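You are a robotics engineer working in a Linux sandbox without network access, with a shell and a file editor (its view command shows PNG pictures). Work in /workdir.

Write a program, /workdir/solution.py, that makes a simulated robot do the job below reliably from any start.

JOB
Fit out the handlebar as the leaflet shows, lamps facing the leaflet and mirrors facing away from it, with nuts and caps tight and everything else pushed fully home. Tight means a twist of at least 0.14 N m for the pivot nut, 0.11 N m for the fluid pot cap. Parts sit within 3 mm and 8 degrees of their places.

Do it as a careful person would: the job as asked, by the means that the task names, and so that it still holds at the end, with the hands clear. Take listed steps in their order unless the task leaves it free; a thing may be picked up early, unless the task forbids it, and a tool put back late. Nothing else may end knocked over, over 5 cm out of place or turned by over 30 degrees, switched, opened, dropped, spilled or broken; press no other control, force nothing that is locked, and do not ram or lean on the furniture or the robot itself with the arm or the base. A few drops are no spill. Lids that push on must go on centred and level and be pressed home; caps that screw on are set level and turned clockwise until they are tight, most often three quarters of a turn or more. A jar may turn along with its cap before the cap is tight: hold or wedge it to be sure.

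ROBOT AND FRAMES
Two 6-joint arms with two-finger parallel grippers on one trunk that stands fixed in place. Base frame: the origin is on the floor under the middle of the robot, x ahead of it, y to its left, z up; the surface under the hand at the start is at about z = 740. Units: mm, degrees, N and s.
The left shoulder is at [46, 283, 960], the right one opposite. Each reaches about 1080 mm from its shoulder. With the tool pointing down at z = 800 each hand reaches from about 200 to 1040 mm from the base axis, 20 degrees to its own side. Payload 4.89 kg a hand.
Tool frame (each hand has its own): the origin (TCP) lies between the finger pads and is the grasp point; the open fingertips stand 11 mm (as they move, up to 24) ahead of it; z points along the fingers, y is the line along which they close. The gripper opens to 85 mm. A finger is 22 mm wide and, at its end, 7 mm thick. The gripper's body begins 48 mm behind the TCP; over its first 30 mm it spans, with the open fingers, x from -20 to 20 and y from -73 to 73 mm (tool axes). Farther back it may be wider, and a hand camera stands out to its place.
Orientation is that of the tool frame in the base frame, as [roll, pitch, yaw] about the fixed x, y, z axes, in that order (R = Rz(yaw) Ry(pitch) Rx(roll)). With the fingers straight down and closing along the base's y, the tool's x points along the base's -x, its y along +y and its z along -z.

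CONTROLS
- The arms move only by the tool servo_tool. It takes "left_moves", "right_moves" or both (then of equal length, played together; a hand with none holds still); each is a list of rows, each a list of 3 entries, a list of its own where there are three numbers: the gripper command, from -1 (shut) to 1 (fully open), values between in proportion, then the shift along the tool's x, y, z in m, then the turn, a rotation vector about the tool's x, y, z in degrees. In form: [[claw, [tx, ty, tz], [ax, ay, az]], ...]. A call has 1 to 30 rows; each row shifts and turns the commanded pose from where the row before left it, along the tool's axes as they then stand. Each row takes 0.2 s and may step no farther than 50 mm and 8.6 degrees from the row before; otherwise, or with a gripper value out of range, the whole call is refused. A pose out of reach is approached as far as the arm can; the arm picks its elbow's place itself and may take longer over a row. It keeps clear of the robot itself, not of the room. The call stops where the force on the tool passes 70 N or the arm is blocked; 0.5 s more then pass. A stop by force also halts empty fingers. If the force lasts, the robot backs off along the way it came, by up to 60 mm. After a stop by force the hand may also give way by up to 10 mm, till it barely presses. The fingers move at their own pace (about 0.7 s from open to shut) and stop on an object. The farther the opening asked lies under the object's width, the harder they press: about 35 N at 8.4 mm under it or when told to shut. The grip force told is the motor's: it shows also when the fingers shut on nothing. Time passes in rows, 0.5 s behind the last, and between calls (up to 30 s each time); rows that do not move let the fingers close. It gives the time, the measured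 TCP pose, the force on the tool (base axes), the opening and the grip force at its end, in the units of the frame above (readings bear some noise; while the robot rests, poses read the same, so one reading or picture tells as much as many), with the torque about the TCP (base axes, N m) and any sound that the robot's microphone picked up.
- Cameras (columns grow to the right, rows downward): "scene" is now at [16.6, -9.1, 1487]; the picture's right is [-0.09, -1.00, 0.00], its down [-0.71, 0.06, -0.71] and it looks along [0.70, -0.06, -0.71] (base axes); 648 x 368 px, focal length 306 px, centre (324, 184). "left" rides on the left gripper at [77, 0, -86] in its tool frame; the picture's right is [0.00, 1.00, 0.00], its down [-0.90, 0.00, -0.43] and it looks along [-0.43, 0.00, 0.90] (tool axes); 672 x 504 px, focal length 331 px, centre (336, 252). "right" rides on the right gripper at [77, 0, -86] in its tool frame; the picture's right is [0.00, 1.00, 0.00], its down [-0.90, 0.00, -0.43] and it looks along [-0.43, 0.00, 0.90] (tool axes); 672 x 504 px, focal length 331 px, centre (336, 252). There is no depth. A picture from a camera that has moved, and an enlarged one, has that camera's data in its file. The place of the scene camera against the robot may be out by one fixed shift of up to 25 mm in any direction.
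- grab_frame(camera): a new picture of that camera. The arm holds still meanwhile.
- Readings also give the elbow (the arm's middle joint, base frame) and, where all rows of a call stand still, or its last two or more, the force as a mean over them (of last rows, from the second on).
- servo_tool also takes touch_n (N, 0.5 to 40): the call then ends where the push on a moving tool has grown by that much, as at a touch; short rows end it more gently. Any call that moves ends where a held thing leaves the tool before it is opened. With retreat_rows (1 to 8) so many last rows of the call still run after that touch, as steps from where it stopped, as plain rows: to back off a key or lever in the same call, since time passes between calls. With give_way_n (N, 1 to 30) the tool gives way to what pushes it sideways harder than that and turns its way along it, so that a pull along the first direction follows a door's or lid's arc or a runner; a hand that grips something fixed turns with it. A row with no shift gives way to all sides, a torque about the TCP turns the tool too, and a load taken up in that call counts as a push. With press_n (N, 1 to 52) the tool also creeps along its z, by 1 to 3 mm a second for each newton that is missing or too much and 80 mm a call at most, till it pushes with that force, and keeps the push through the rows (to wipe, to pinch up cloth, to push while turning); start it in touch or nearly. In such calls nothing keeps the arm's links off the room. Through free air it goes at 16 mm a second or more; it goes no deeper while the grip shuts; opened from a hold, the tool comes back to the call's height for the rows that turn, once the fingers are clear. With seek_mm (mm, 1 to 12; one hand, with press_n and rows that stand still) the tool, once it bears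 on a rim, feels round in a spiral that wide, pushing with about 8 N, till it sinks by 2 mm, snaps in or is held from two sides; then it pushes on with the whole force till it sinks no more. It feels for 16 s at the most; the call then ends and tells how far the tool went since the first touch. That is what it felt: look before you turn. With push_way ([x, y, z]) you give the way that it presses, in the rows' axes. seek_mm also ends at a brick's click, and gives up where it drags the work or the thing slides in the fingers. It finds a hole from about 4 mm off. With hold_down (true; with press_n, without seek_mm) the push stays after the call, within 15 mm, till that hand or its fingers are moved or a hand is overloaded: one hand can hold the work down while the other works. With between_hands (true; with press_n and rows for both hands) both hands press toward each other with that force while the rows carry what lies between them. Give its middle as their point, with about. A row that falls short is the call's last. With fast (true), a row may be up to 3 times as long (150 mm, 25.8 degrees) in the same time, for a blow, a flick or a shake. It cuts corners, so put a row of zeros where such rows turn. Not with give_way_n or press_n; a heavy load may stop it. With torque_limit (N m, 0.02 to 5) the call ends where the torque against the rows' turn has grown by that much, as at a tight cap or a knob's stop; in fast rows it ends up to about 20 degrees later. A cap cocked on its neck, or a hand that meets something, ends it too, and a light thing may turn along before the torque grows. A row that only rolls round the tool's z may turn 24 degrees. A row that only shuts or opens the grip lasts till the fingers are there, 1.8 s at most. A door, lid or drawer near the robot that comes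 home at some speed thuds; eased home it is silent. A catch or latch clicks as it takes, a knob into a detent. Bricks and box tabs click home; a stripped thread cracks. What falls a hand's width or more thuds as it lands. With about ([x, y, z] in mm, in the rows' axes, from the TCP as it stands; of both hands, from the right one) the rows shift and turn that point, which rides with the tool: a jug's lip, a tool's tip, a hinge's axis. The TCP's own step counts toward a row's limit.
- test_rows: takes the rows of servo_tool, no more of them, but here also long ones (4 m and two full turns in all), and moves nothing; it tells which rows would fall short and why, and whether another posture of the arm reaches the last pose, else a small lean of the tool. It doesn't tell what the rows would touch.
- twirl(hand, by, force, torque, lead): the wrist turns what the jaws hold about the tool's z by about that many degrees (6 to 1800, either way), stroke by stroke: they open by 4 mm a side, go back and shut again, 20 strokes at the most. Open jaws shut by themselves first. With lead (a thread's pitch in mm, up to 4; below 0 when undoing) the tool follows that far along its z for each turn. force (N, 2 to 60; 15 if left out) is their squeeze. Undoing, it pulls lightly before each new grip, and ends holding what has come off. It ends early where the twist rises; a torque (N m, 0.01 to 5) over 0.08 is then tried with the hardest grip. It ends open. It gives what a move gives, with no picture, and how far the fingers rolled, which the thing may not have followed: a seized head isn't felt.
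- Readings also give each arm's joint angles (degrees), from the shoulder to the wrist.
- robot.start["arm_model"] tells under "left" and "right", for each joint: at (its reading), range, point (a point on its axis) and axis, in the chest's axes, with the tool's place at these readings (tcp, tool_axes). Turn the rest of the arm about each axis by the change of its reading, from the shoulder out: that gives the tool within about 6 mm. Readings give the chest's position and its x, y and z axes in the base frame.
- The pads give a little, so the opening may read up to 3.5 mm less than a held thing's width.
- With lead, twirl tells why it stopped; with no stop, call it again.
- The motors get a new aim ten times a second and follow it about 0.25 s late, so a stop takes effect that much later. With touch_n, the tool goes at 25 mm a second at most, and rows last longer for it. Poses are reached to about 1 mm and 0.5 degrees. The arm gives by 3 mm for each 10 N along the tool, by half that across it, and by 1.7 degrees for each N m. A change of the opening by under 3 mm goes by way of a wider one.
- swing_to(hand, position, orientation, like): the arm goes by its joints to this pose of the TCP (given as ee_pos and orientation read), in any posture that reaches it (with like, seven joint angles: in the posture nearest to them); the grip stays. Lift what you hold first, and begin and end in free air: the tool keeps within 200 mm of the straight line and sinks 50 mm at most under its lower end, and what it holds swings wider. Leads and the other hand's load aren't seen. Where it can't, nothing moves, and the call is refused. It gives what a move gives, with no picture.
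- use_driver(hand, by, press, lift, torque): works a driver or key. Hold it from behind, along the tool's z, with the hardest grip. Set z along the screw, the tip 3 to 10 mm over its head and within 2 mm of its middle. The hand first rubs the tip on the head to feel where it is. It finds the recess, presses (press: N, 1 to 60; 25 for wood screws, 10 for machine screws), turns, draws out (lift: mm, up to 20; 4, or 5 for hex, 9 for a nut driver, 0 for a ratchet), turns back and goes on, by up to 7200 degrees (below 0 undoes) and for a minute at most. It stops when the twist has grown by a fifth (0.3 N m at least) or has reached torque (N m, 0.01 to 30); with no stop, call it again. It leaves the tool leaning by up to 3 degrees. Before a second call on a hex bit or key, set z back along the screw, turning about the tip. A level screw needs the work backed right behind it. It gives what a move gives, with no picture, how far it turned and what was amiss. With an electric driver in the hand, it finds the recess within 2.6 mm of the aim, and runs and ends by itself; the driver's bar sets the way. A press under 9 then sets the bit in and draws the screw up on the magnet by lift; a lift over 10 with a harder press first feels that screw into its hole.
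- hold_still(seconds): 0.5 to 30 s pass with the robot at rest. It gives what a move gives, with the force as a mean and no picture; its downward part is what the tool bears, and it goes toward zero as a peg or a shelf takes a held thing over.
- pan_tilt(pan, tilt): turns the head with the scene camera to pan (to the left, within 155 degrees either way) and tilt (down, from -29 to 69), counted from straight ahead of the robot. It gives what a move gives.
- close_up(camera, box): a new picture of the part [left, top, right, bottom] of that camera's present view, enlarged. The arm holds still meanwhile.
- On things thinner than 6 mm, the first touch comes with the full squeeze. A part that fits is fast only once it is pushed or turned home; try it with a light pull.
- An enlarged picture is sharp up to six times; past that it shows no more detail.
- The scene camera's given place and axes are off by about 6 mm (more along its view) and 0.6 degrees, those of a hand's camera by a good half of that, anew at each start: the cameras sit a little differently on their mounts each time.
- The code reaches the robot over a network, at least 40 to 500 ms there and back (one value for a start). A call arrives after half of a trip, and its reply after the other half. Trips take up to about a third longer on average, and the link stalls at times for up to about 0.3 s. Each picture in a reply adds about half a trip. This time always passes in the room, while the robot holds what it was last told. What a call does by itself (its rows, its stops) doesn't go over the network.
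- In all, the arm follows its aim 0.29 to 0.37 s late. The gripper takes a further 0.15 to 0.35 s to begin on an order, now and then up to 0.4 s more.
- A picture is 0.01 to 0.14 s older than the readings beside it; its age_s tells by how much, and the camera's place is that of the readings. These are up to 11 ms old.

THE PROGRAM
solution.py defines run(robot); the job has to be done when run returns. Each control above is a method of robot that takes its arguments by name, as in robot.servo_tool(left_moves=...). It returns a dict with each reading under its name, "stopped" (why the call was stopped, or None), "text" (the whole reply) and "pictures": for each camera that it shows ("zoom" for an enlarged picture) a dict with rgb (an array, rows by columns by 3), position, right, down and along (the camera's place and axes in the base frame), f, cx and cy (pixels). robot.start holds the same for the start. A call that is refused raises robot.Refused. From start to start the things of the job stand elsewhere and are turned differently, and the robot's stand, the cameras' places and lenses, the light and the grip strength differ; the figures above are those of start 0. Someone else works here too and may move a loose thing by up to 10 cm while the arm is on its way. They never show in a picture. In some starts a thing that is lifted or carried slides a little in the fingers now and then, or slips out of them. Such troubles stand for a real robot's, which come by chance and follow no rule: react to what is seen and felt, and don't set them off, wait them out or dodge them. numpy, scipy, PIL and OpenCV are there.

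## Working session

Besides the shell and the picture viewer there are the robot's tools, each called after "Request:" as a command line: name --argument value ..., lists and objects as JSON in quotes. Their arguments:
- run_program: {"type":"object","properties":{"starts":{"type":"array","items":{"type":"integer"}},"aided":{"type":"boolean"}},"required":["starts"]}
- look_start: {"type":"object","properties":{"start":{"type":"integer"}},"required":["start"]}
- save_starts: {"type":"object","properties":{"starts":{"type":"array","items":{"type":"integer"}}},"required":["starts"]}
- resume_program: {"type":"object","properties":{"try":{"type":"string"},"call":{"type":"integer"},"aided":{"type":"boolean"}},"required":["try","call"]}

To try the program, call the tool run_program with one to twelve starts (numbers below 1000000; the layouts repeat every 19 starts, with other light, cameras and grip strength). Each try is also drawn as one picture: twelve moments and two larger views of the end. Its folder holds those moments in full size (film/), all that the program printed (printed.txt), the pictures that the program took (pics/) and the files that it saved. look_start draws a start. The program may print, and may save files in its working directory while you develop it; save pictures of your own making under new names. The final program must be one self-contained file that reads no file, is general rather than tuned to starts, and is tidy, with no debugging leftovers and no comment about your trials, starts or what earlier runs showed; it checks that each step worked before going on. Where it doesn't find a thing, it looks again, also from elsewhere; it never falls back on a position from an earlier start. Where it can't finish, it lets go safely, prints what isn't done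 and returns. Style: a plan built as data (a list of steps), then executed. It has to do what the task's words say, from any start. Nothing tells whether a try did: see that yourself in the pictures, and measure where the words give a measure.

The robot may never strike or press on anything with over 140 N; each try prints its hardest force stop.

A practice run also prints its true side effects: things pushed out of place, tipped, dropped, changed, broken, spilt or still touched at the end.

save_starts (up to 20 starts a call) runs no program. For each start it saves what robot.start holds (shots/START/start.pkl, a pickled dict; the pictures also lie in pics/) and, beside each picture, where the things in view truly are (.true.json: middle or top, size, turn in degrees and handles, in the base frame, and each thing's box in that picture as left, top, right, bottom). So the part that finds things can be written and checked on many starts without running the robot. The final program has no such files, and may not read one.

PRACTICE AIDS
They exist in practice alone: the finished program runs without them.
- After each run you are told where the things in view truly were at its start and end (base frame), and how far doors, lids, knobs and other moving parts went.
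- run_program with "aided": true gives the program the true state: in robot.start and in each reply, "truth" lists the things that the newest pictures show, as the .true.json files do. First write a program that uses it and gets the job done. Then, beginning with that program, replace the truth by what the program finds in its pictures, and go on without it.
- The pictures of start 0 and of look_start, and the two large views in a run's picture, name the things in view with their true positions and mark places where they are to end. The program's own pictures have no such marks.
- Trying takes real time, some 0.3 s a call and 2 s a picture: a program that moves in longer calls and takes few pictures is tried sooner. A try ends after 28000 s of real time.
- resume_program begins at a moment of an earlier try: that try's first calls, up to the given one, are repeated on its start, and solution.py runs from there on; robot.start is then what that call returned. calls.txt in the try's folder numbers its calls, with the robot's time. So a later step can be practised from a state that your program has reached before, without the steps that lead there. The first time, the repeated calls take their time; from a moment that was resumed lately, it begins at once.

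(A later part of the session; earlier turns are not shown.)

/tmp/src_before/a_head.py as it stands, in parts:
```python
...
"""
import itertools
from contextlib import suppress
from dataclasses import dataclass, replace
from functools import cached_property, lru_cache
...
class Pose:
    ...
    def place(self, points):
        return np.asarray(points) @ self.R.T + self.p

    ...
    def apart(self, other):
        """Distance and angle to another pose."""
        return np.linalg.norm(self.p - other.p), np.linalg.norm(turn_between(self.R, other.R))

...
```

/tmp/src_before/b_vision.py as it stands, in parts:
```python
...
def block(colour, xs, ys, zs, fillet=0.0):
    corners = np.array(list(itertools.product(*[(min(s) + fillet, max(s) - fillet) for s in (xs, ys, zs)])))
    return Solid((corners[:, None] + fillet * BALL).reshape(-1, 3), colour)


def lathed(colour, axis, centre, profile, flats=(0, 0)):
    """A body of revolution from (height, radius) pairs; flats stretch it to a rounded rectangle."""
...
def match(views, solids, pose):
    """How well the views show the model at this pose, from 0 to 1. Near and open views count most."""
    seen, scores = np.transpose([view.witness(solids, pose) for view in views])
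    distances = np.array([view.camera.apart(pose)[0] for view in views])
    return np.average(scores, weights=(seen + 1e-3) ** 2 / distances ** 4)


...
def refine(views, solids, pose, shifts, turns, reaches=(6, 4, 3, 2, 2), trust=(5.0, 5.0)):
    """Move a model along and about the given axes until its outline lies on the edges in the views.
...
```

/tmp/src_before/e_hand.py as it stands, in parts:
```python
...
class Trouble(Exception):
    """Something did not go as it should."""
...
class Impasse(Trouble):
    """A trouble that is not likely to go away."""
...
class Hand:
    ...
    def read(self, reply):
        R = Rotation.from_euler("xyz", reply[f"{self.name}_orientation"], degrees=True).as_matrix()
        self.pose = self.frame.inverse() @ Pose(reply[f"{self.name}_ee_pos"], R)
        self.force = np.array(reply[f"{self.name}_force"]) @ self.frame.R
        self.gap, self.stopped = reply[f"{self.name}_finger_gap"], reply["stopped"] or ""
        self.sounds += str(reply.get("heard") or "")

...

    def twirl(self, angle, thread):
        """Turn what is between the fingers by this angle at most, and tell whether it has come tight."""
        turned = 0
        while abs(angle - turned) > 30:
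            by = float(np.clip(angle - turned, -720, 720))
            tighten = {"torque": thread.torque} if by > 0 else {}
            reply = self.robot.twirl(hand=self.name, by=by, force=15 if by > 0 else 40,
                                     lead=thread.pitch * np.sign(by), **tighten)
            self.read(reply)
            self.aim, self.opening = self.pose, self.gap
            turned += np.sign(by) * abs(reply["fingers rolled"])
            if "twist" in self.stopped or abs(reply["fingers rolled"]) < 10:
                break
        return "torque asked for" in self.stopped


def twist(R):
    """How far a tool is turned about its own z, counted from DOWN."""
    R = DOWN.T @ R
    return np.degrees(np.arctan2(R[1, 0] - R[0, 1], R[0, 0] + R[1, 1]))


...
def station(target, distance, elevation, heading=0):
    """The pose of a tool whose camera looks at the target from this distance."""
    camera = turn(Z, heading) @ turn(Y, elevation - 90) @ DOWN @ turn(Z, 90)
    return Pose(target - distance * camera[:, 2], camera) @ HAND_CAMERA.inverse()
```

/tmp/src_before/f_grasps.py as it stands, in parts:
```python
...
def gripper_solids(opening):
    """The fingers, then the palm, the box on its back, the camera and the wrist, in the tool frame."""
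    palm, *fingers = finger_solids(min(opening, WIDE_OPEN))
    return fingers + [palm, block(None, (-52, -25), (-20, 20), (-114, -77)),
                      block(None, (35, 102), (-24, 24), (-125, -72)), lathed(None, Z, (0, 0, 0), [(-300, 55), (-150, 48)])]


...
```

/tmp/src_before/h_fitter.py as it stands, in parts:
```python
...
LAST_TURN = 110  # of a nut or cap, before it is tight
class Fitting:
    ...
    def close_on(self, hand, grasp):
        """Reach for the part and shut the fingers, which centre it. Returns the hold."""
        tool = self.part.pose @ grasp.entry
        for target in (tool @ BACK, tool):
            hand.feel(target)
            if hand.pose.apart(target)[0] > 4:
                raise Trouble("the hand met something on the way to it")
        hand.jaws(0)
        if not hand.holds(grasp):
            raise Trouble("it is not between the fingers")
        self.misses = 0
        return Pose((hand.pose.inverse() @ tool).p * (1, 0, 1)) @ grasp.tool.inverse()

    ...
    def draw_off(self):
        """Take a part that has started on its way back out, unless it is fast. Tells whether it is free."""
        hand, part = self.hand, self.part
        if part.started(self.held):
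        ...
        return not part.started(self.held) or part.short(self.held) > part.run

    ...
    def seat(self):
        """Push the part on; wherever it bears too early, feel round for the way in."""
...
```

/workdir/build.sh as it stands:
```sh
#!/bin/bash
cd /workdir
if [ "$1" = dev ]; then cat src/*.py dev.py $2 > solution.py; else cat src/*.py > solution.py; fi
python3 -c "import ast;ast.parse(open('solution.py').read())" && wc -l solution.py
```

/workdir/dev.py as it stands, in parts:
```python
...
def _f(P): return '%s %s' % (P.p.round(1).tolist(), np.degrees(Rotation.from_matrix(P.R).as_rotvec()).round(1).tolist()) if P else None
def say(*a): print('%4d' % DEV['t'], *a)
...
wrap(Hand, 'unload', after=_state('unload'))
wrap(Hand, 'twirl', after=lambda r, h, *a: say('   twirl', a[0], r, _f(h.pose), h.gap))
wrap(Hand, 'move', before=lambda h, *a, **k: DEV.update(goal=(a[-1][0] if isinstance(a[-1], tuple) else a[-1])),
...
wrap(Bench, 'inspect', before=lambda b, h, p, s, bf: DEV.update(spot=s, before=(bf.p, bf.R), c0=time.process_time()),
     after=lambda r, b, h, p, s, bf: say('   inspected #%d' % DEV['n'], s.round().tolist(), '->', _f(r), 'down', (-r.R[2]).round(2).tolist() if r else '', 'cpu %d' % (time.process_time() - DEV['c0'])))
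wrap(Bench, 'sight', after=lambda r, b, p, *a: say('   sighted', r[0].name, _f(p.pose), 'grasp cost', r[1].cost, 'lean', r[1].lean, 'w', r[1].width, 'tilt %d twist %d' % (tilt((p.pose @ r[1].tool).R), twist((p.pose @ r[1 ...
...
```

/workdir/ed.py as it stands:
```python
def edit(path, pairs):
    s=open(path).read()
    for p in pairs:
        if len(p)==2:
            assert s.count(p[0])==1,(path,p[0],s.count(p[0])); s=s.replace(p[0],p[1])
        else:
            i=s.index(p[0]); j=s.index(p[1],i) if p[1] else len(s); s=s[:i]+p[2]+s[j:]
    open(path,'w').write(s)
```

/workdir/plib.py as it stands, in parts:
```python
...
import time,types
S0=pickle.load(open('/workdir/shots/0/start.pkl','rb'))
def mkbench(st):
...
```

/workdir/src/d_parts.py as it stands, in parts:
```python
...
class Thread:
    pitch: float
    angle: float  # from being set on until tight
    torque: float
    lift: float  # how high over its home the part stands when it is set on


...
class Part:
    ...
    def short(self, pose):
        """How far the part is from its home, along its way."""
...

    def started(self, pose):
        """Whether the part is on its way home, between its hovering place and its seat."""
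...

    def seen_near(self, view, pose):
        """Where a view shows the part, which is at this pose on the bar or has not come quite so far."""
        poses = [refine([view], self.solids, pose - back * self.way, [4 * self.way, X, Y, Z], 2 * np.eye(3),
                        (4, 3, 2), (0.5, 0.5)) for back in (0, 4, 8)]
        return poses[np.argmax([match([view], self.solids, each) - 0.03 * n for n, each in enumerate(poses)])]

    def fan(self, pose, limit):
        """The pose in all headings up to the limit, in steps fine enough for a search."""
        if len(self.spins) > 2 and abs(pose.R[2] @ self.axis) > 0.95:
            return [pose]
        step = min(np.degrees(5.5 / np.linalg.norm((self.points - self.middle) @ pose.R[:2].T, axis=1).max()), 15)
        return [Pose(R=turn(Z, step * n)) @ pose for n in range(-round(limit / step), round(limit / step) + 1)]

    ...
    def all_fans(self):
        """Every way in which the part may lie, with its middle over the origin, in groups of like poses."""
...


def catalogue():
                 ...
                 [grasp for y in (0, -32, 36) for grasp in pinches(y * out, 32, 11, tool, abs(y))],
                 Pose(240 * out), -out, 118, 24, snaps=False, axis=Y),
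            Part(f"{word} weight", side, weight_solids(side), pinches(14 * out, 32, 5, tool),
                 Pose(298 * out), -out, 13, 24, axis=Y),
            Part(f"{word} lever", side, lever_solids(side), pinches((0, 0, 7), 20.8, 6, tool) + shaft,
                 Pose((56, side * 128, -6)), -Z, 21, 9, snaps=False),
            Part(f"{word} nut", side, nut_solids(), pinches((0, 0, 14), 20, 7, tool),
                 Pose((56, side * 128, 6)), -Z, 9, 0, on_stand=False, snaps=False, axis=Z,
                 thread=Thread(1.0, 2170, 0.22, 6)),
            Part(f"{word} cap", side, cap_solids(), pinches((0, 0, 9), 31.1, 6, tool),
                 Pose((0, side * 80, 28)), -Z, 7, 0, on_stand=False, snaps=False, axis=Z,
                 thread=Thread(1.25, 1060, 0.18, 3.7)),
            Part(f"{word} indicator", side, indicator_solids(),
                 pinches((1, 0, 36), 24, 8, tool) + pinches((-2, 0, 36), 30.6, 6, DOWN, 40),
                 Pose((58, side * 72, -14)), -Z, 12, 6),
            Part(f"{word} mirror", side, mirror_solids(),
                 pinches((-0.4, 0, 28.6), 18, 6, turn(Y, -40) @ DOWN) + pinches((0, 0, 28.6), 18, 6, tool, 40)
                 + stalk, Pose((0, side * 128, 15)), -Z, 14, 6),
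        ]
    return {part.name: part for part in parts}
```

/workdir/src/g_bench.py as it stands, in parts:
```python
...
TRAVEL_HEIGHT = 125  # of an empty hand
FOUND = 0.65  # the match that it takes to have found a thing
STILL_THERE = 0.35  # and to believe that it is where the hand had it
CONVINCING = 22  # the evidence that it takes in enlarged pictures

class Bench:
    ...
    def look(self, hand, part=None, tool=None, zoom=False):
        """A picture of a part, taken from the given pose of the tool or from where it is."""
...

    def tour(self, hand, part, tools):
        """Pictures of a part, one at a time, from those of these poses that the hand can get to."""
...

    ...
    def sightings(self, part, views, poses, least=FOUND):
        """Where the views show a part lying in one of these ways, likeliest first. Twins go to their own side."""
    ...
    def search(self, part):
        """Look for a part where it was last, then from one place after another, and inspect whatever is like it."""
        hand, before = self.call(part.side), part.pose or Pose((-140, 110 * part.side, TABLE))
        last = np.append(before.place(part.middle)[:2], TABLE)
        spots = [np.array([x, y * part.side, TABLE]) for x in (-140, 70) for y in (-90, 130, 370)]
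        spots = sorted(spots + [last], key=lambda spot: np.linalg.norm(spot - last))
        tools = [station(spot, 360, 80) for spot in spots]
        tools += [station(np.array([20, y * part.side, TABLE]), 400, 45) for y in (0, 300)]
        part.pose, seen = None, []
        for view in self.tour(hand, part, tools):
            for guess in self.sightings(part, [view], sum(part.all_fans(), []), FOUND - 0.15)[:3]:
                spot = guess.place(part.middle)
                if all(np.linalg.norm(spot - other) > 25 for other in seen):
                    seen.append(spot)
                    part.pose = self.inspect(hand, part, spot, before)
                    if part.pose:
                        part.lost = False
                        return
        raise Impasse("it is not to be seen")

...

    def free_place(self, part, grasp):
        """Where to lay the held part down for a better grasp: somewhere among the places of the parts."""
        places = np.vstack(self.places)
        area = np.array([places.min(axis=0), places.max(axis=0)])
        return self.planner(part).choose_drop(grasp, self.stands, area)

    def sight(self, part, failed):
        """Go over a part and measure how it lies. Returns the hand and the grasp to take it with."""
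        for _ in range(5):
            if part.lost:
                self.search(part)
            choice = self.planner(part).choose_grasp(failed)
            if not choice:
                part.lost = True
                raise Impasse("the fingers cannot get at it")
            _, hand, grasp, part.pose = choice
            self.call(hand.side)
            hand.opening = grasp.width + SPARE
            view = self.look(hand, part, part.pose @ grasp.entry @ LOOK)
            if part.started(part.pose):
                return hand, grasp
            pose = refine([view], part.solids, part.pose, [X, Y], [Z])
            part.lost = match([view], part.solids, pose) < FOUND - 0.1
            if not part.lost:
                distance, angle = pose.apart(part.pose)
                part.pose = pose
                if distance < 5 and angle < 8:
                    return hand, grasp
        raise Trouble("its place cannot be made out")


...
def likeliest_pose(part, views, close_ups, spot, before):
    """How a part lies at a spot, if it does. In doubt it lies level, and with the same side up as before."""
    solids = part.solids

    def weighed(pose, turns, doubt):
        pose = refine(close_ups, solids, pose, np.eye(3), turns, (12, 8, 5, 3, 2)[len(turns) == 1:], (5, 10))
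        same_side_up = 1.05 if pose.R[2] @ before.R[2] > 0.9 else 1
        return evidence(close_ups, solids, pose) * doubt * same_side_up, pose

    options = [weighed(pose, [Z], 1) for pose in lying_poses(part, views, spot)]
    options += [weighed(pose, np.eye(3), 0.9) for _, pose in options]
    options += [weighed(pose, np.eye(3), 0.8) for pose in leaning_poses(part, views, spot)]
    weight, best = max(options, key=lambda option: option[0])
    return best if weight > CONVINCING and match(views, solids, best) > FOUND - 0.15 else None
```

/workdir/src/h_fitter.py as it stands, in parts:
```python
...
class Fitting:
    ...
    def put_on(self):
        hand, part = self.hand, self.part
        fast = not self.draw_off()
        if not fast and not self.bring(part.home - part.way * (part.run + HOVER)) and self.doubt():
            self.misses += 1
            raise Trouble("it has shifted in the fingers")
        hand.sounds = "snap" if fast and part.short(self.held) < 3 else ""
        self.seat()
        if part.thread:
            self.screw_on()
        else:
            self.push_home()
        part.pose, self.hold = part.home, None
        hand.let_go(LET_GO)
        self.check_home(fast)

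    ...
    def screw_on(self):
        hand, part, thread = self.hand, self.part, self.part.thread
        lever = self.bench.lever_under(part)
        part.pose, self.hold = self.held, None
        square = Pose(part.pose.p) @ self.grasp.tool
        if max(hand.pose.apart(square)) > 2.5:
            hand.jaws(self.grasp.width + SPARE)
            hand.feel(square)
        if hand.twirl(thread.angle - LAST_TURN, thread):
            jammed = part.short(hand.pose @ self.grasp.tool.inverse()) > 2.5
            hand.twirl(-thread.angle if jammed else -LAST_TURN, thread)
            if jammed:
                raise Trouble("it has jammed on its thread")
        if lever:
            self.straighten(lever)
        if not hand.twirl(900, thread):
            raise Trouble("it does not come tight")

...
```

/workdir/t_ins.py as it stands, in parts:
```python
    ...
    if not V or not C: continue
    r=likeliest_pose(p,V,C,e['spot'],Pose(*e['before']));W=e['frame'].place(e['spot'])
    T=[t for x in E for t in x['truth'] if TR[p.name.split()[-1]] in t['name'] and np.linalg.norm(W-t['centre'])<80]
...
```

```bash
cd /workdir && cat > /tmp/e4.py <<'EOF'
import sys; sys.path.insert(0,'/workdir')
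from ed import edit
edit('src/a_head.py',[('import itertools\n','import itertools\nimport re\n')])
edit('src/e_hand.py',[
('    def twirl(self, angle, thread):','\n\ndef twist(R):','''    def twirl(self, angle, thread, squeeze=15):
        """Turn what is between the fingers by this angle at most, and tell whether it has come tight."""
        turned = 0
        while abs(angle - turned) > 30:
            by = float(np.clip(angle - turned, -720, 720))
            tighten = {"torque": 1.6 * thread.torque} if by > 0 else {}
            reply = self.robot.twirl(hand=self.name, by=by, force=squeeze, lead=thread.pitch * np.sign(by), **tighten)
            self.read(reply)
            self.aim, self.opening = self.pose, self.gap
            turned += np.sign(by) * abs(reply["fingers rolled"])
            reached = re.search(r"at about ([\\d.]+) N m", self.stopped)
            if "torque asked for" in self.stopped or (tighten and reached and float(reached[1]) > 1.2 * thread.torque):
                return True
            if "twist" in self.stopped or abs(reply["fingers rolled"]) < 10:
                break
        return False
'''),
])
edit('src/d_parts.py',[
('    torque: float\n','    torque: float  # that counts as tight, in N m\n'),
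('Thread(1.0, 2170, 0.22, 6)','Thread(1.0, 2170, 0.14, 6)'),('Thread(1.25, 1060, 0.18, 3.7)','Thread(1.25, 1060, 0.11, 3.7)'),
('    def seen_near(self, view, pose):','    def fan(self','''    def seen_near(self, view, pose):
        """Where a view shows the part, which is on its way home: at this pose, farther on or not quite so far."""
        backs = np.arange(-max(self.short(pose), 0), 9, 4)
        poses = [refine([view], self.solids, pose - back * self.way, [4 * self.way, X, Y, Z], 2 * np.eye(3),
                        (4, 3, 2), (0.5, 0.5)) for back in backs]
        return poses[np.argmax([match([view], self.solids, each) for each in poses] - np.minimum(abs(backs), 8) / 130)]

'''),
])
edit('src/g_bench.py',[
('''            if part.started(part.pose):
                return hand, grasp
''','''            if part.started(part.pose):
                pose = part.seen_near(view, part.pose)
                if match([view], part.solids, pose) > STILL_THERE:
                    part.pose = pose
                return hand, grasp
'''),
])
edit('src/h_fitter.py',[
('''        fast = not self.draw_off()
        if not fast and not self.bring''','''        caught = part.thread and part.started(self.held) and part.short(self.held) < part.thread.lift - 1.5
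        fast = caught or not self.draw_off()
        if not fast and not self.bring'''),
('''        self.seat()
        if part.thread:''','''        if not caught:
            self.seat()
        if part.thread:'''),
('''            hand.twirl(-thread.angle if jammed else -LAST_TURN, thread)''','''            hand.twirl(-thread.angle if jammed else -LAST_TURN, thread, 40)'''),
('''        if not hand.twirl(900, thread):''','''        if not any(hand.twirl(300, thread, squeeze) for squeeze in (15, 25, 40)):'''),
])
edit('dev.py',[("lambda r, h, *a: say('   twirl', a[0], r,","lambda r, h, *a: say('   twirl', a[0], r, a[2:],")])
EOF
sleep 1; ./show.sh 028_start115 'RIGHT SWITCH POD' 12 190;  ./show.sh 028_start115 'DISPLAY' 12 190; ./show.sh 028_start115 'LEFT CAP' 30 170; python3 /tmp/e4.py; cat /tmp/i1.txt /tmp/i2.txt
```

```text
  92 RIGHT SWITCH POD real 234
 124    #16 sight true [553.0, -218.0, 766.0] -8.0 90 minus est [0.5, -0.4, -0.2]
 124    sighted right [-185.3, -178.6, -78.0] [0.0, 0.0, -8.6] grasp cost 0.0 lean 0 w 47.5 tilt 0 twist -81
right switch pod: the hand met something on the way to it
 132    #17 sight true [553.0, -218.0, 766.0] -8.0 90 minus est [0.4, 0.2, -0.2]
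 132    sighted right [-185.4, -178.7, -78.0] [0.0, 0.0, -8.2] grasp cost 0.0 lean 0 w 47.5 tilt 0 twist -81
 139    #18 note_looks true [554.0, -218.0, 766.0] -8.0 90 minus est [0.0, 0.4, -0.2]
 139    looks 0.89 [-0.7, 1.1, -0.8] [-1.0, 0.1, 0.3]
 142    picked gap 46.7
 147    #19 measure_hold true [735.0, -369.0, 842.0] 0.0 90 minus est [-0.6, 0.3, -0.6]
 157    heard snap
 157    feel [0.9, -0.5, 0.1] F [-1, 2, -3] gap 46.7 S
1280 DISPLAY real 1820
1290    sighted right [-81.9, -337.4, -94.0] [0.0, 0.0, -0.1] grasp cost 0.0 lean 0 w 50 tilt 0 twist -89
display: the hand met something on the way to it
1299    sighted right [-81.9, -337.6, -94.0] [0.0, 0.0, -0.1] grasp cost 0.0 lean 0 w 50 tilt 0 twist -89
1307    looks 0.79 [-0.0, -0.4, -0.2] [-0.2, -0.5, -0.1]
1310    picked gap 50.0
1318    feel [0.6, 0.9, 10.1] F [-1, 0, 0] gap 50.0 S
1321    heard snap
1321    seek [0.2, 0.5, 0.3] F [-1, 0, 1] gap 50.0 S
1322    press [0.2, 0.5, 0.3] F [-4, -1, 17] gap 50.0 
1324    unload [0.2, 0.5, 0.3] F [-4, -1, 3] gap 50.0 
1328    home? match 0.90 short 0.0
 883 LEFT CAP real 1321
 886    #59 sight true [639.0, 27.0, 747.0] -125.0 0 minus est [-0.2, -0.5, -0.2]
 886    sighted left [-100.6, 66.6, -100.0] [0.0, 0.0, 1.2] grasp cost 0.0 lean 0 w 31.1 tilt 0 twist 88
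left cap: it is not between the fingers
 898    SEARCH left cap
 916    inspected #66 [-84.0, 5.0, -93.0] -> [-83.9, 5.2, -100.2] [0.0, 0.0, 0.2] down [-0.0, -0.0, -1.0] cpu 7
 931    #67 sight true [656.0, -35.0, 747.0] -127.0 0 minus est [0.0, -0.4, -0.1]
 931    sighted left [-83.8, 5.2, -100.2] [0.0, 0.0, 90.3] grasp cost 80.0 lean 0 w 31.1 tilt 0 twist 0
 937    #68 note_looks true [656.0, -35.0, 747.0] -127.0 0 minus est [-0.1, -0.4, -0.1]
 937    looks 0.86 [-0.2, -0.6, -0.4] [0.0, 0.1, -0.1]
 940    picked gap 30.5
 940    SET DOWN None
 953    #69 measure_hold true [644.0, 16.0, 773.0] 143.0 1 minus est [-0.2, 0.0, -0.1]
 959    laid [-96.7, 56.7, -100.0] [-0.1, -0.2, -0.0] down [-0.0, 0.0, -1.0]
 959    SEARCH left cap
 977    inspected #76 [-96.0, 57.0, -93.0] -> [-97.0, 56.8, -99.9] [0.0, 0.0, 90.5] down [-0.0, -0.0, -1.0] cpu 7
 992    #77 sight true [643.0, 17.0, 747.0] 142.0 0 minus est [0.1, 0.1, -0.3]
 992    sighted left [-96.8, 56.8, -99.9] [0.0, 0.0, 0.2] grasp cost 0.0 lean 0 w 31.1 tilt 0 twist 89
 999    #78 note_looks true [642.0, 17.0, 747.0] 142.0 0 minus est [0.2, 0.1, -0.3]
 999    looks 0.94 [0.0, -0.4, -0.2] [0.1, 0.0, -0.1]
1002    picked gap 30.8
1005    #79 measure_hold true [738.0, 43.0, 896.0] 142.0 0 minus est [-0.3, 0.4, -0.3]
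1009    feel [0.9, -2.2, 6.9] F [0, 0, 0] gap 30.8 S
1015    seek [0.1, -1.4, 4.7] F [1, 0, 3] gap 30.8 S
1068       rolled 720.0
1086       rolled 230.0
1086    twirl 950 False [-0.4, 79.7, 56.9] [168.0, 62.7, 1.2] 45.5
1112       rolled 103.0
1112    STOP the twist at the wrist rose to the torque asked for [0.1, 80.0, 56.5] [45.1, 173.5, -1.1] 45.8
1112    twirl 900 True [0.1, 80.0, 56.5] [45.1, 173.5, -1.1] 45.8
28/114:33 right switch pod d[-0.08, -0.82, -0.56] m0.89 e183 err [-1, 0, 0] tilt 145
```

```bash
cd /workdir && python3 - <<'EOF'
from ed import edit
edit('src/h_fitter.py',[('''            if hand.pose.apart(target)[0] > 4:
                raise Trouble("the hand met something on the way to it")''','''            if hand.pose.apart(target)[0] > (4 if hand.stopped else 8):
                raise Trouble("the hand met something on the way to it")''')])
EOF
awk 'length>120{print FILENAME": "FNR": "$0}' src/*.py; sleep 200; cat /tmp/i1.txt /tmp/i2.txt
```

```text
src/f_grasps.py: 15:                       block(None, (35, 102), (-24, 24), (-125, -72)), lathed(None, Z, (0, 0, 0), [(-300, 55), (-150, 48)])]
src/f_grasps.py: 184:         """The cheapest way to take the part, unlike those that have failed: cost, hand, grasp and the pose spun to suit."""
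28/114:33 right switch pod d[-0.08, -0.82, -0.56] m0.89 e183 err [-1, 0, 0] tilt 145
28/108:48 left lever d[0, 0, -1.0] m0.92 e377 err [-1, 0, 0] tilt 180
26/108:96 right lever d[-1.0, -0.02, 0.01] m0.55 e26 FALSE?
26/107:58 left lever d[0, 0, 1.0] m0.88 e195 err [0, 0, 1] tilt 0
24/10:48 left switch pod d[-0.99, 0.15, 0.04] m0.99 e29 FALSE?
24/10:80 right lever d[-1.0, -0.08, 0] m0.92 e362 err [-1, 0, 0] tilt 90
24/10:105 key d[1.0, 0, 0] m0.89 e48 FALSE?
24/10:124 key d[1.0, 0, 0] m0.85 e49 FALSE?
24/10:145 right cap d[0, 0, 1.0] m0.81 e157 err [0, 0, 0] tilt 180
24/10:187 left indicator None MISSED [799.0, 32.0, 851.0] 0
24/10:73 left lever None MISSED [790, 162.0, 802.0] 137
24/10:95 key d[1.0, -0.01, 0.04] m0.88 e58 FALSE?
24/10:114 key d[1.0, 0, 0] m0.85 e47 FALSE?
24/10:133 left cap d[0, 0, -1.0] m1.00 e110 err [0, 0, 0] tilt 0
24/10:155 right cap d[0.71, 0.71, 0] m0.90 e108 err [0, 0, -1] tilt 90
24/22:130 left weight d[0, 1.0, 0] m0.63 e49 err [0, 0, 0] tilt 180
24/22:342 left lever None MISSED [784.0, 161.0, 801.0] 43
```

```bash
cd /workdir && python3 - <<'EOF'
from ed import edit
edit('src/f_grasps.py',[('''    return fingers + [palm, block(None, (-52, -25), (-20, 20), (-114, -77)),
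                      block(None, (35, 102), (-24, 24), (-125, -72)), lathed(None, Z, (0, 0, 0), [(-300, 55), (-150, 48)])]
''','''    box, camera = block(None, (-52, -25), (-20, 20), (-114, -77)), block(None, (35, 102), (-24, 24), (-125, -72))
    return fingers + [palm, box, camera, lathed(None, Z, (0, 0, 0), [(-300, 55), (-150, 48)])]
'''),
('''        """The cheapest way to take the part, unlike those that have failed: cost, hand, grasp and the pose spun to suit."""''',
'''        """The cheapest way to take the part, unlike those that failed: cost, hand, grasp and the pose spun to suit."""''')])
edit('src/g_bench.py',[('''    def weighed(pose, turns, doubt):
        pose = refine(close_ups, solids, pose, np.eye(3), turns, (12, 8, 5, 3, 2)[len(turns) == 1:], (5, 10))
''','''    def weighed(pose, turns, reaches, doubt):
        pose = refine(close_ups, solids, pose, np.eye(3), turns, reaches, (5, 10))
'''),
('weighed(pose, [Z], 1)','weighed(pose, [Z], (8, 5, 3, 2), 1)'),
('weighed(pose, np.eye(3), 0.9)','weighed(pose, np.eye(3), (12, 8, 5, 3, 2), 0.9)'),
('weighed(pose, np.eye(3), 0.8)','weighed(pose, np.eye(3), (8, 5, 3, 2), 0.8)')])
EOF
cat drops.py groups.txt; sleep 420; cat /tmp/i1.txt /tmp/i2.txt | sort | grep -v "^28\|^26\|^24/10:\(48\|80\|105\|124\|145\|187\|73\|95\|114\|133\|155\) "; pgrep -f t_ins.py
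```

```text
# ---- practice: let go of parts as they are lifted, so that the recovery can be tried
import random, os
def short_screw(self):
    self.part.pose, self.hold = self.held, None
    self.hand.twirl(200, self.part.thread)
Fitting.screw_on = short_screw
Fitting.out_of_line = lambda s, l: 0
_check_home = Fitting.check_home
Fitting.check_home = lambda F, fast: None if F.part.thread else _check_home(F, fast)
_move = Hand.move
def move(hand, *legs, step=45):
    F = DEV['fit']
    if F and F.hold and F.part.name in DEV['drop'] and hand.opening == 0:
        DEV['drop'].remove(F.part.name)
        rows, aim = [], hand.aim
        for leg in legs:
            t, length = leg if isinstance(leg, tuple) else (leg, step)
            rows += hand.rows(aim, t, length); aim = t
        k = RNG.randrange(4, len(rows) + 1); rows += [hand.row(), hand.row(), hand.row()]
        for r in rows[k:]: r[0] = min(1.0, 2 * (hand.gap + 10) / 85 - 1)
        hand.servo(rows); hand.aim = hand.pose
        say('   DROPPED in row', k, 'of', len(rows) - 3); hand.gap = 0
        raise Trouble('dropped')
    return _move(hand, *legs, step=step)
Hand.move = move
def claim(order):
    for i in order:
        try: os.mkdir('/tmp/claim_%s_%d' % (TAG, i)); return GROUPS[i]
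        except FileExistsError: pass
    return GROUPS[order[-1]]
def run(robot):
    global RNG
    RNG = random.Random(str(robot.start['left_ee_pos']) + str(robot.start['left_force']))
    bench = Bench(robot); out = []; DEV['drop'] = []
    bench.survey(1); bench.survey(-1)
    group = claim([0] if bench.parts['right lever'].lost else list(range(1, len(GROUPS))) + [0])
    DEV['drop'] = [n for n in group if not n.startswith('=')]; print('GROUP', group)
    for name in group:
        name = name.strip('=')
        try: fit(bench, name); out.append(f'{name} ok')
        except (Trouble, robot.Refused) as t:
            print('FAILED', name, t); out.append(name + ' FAILED')
    for side in bench.hands:
        with suppress(Trouble): bench.park(side)
    print('\n' * 3 + ' ' * 2500); print(out)
TAG='a'
GROUPS=[['=right lever','left lever','right nut','left mirror'],
 ['right switch pod','right grip','right weight','right cap','display'],
 ['left switch pod','left grip','left weight','key','left cap'],
 ['right indicator','left indicator','headlamp','right mirror','key']]
24/22:130 left weight d[0, 1.0, 0] m0.63 e49 err [0, 0, 0] tilt 180
24/22:336 left lever None MISSED [784.0, 161.0, 801.0] 43
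24/22:342 left lever None MISSED [784.0, 161.0, 801.0] 43
24/22:376 left lever d[-1.0, 0.08, 0] m0.58 e39 FALSE?
24/22:391 right nut d[0, 0, 1.0] m0.90 e31 err [0, 1, 0] tilt 180
24/22:410 right cap d[0.71, 0.71, 0] m0.86 e95 err [0, 1, 0] tilt 90
24/22:420 right cap d[0.71, 0.71, 0] m0.79 e106 err [0, 0, 0] tilt 90
24/22:430 right cap d[0, 0, -1.0] m1.00 e107 err [0, 0, 0] tilt 0
24/22:464 left mirror None MISSED [958.0, 343.0, 750.0] 90
24/23:153 left lever d[0.02, -0.07, -1.0] m0.91 e260 err [0, 0, 0] tilt 176
24/23:163 right lever d[1.0, 0.05, 0] m0.88 e359 err [-1, 0, 0] tilt 90
24/23:178 key d[1.0, 0, 0] m0.79 e41 FALSE?
24/23:188 key d[1.0, 0, 0] m0.86 e50 FALSE?
24/23:198 key d[1.0, 0, 0] m0.82 e51 FALSE?
24/23:230 headlamp d[-0.2, -0.94, -0.28] m0.73 e37 FALSE?
24/23:32 left grip d[0.71, 0.03, -0.71] m0.96 e263 err [0, 0, -1] tilt 92
24/25:175 left lever d[0, 0, -1.0] m0.90 e303 err [0, 0, 0] tilt 180
24/25:183 right lever d[0, 0, -1.0] m0.94 e342 err [0, 0, 0] tilt 0
24/25:198 key d[0.98, 0.01, -0.2] m0.87 e47 FALSE?
24/25:208 key d[1.0, 0, 0] m0.86 e46 FALSE?
24/25:218 key d[1.0, 0.01, 0.06] m0.86 e53 FALSE?
24/25:24 right switch pod d[0, 1.0, 0] m0.93 e147 err [0, 0, 0] tilt 0
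24/25:247 left cap d[0.25, -0.15, 0.96] m0.79 e128 err [1, 0, 0] tilt 163
24/25:257 left cap d[0, 0, 1.0] m0.91 e160 err [1, 0, 0] tilt 180
24/25:268 left cap d[0.71, 0.71, 0] m0.85 e105 err [0, 0, 0] tilt 90
24/25:278 left cap d[0, 0, -1.0] m1.00 e109 err [0, 0, 0] tilt 0
24/25:34 right switch pod d[0, 1.0, 0] m0.92 e163 err [-1, 0, 0] tilt 0
24/25:50 left switch pod d[0, 0, 1.0] m0.91 e174 err [0, 0, 1] tilt 90
24/25:60 left switch pod d[0, -1.0, 0] m0.88 e151 err [0, 1, 0] tilt 0
24/25:73 right grip d[0.71, -0.03, -0.71] m0.81 e153 err [0, 0, -1] tilt 92
24/26:134 left indicator d[-1.0, 0, 0] m0.87 e120 err [0, 0, 0] tilt 90
24/26:154 left indicator d[1.0, 0, 0] m0.63 e59 err [0, 0, -1] tilt 90
24/26:193 right mirror None MISSED [909.0, -411.0, 761.0] 97
24/26:24 right switch pod d[1.0, 0, 0] m0.86 e136 err [0, 0, 0] tilt 90
8179
8182
8185
8186
```

```bash
cd /workdir && pkill -f t_ins.py; python3 - <<'EOF'
from ed import edit
edit('src/g_bench.py',[
('''FOUND = 0.65  # the match that it takes to have found a thing
''','''FOUND = 0.65  # the match that it takes to have found a thing
SURE = 0.75  # to look no further
'''),
('''        part.pose, seen = None, []
        for view in self.tour(hand, part, tools):
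''','''    def free_place(''','''        part.pose, best = None, FOUND - 0.15
        for spot in self.suspects(hand, part, tools):
            score, pose = self.inspect(hand, part, spot, before)
            if score > best:
                best, found = score, pose
            if best > SURE:
                break
        if best == FOUND - 0.15:
            raise Impasse("it is not to be seen")
        part.pose, part.lost = found, False

    def suspects(self, hand, part, tools):
        """The spots, one at a time, at which pictures from these poses show something like the part."""
        spots = []
        for view in self.tour(hand, part, tools):
            for guess in self.sightings(part, [view], sum(part.all_fans(), []), FOUND - 0.15)[:3]:
                spot = guess.place(part.middle)
                if all(np.linalg.norm(spot - other) > 25 for other in spots):
                    spots.append(spot)
                    yield spot

    def inspect(self, hand, part, spot, before):
        """Look at what lies at a spot from three sides. Tells how well it matches the part, and in which pose."""
        sides = [station(spot, 370, elevation, heading * part.side)
                 for elevation, heading in ((52, -70), (45, 0), (52, 70), (80, 0), (65, 40), (65, -40))]
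        pairs = [(view, self.look(hand, part, zoom=True)) for view in itertools.islice(self.tour(hand, part, sides), 3)]
        return likeliest_pose(part, *zip(*pairs), spot, before) if pairs else (0, None)

'''),
('''        part.pose, best = None, FOUND - 0.15
''','''    def suspects(''','''        part.pose, finds = None, [(FOUND - 0.15, None)]
        for spot in self.suspects(hand, part, tools):
            finds.append(self.inspect(hand, part, spot, before))
            if finds[-1][0] > SURE:
                break
        _, part.pose = max(finds, key=lambda find: find[0])
        if not part.pose:
            raise Impasse("it is not to be seen")
        part.lost = False

'''),
('''    """How a part lies at a spot, if it does. In doubt it lies level, and with the same side up as before."""''',
'''    """The match and the pose of a part at a spot. In doubt it lies level, and with the same side up as before."""'''),
('''    return best if weight > CONVINCING and match(views, solids, best) > FOUND - 0.15 else None''',
'''    return (match(views, solids, best), best) if weight > CONVINCING else (0, None)'''),
])
edit('dev.py',[("'->', _f(r), 'down', (-r.R[2]).round(2).tolist() if r else '',","'-> %.2f' % r[0], _f(r[1]), 'down', (-r[1].R[2]).round(2).tolist() if r[1] else '',")])
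edit('t_ins.py',[("r=likeliest_pose(p,V,C,e['spot'],Pose(*e['before']))","r=likeliest_pose(p,V,C,e['spot'],Pose(*e['before']))[1]")])
EOF
sed -n '/    def search/,/    def free_place/p' src/g_bench.py | head -24; timeout 200 python3 t_ins.py 028_start114:33 028_start115:66; ./build.sh dev && cp -r src old/src_029
```

```text
    def search(self, part):
        """Look for a part where it was last, then from one place after another, and inspect whatever is like it."""
        hand, before = self.call(part.side), part.pose or Pose((-140, 110 * part.side, TABLE))
        last = np.append(before.place(part.middle)[:2], TABLE)
        spots = [np.array([x, y * part.side, TABLE]) for x in (-140, 70) for y in (-90, 130, 370)]
        spots = sorted(spots + [last], key=lambda spot: np.linalg.norm(spot - last))
        tools = [station(spot, 360, 80) for spot in spots]
        tools += [station(np.array([20, y * part.side, TABLE]), 400, 45) for y in (0, 300)]
        part.pose, finds = None, [(FOUND - 0.15, None)]
        for spot in self.suspects(hand, part, tools):
            finds.append(self.inspect(hand, part, spot, before))
            if finds[-1][0] > SURE:
                break
        _, part.pose = max(finds, key=lambda find: find[0])
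        if not part.pose:
            raise Impasse("it is not to be seen")
        part.lost = False

    def suspects(self, hand, part, tools):
        """The spots, one at a time, at which pictures from these poses show something like the part."""
        spots = []
        for view in self.tour(hand, part, tools):
            for guess in self.sightings(part, [view], sum(part.all_fans(), []), FOUND - 0.15)[:3]:
                spot = guess.place(part.middle)
28/114:33 right switch pod d[-0.08, -0.82, -0.56] m0.89 e183 err [-1, 0, 0] tilt 145
28/115:66 left cap d[0, 0, -1.0] m0.96 e105 err [0, 0, 0] tilt 0
1744 solution.py
```

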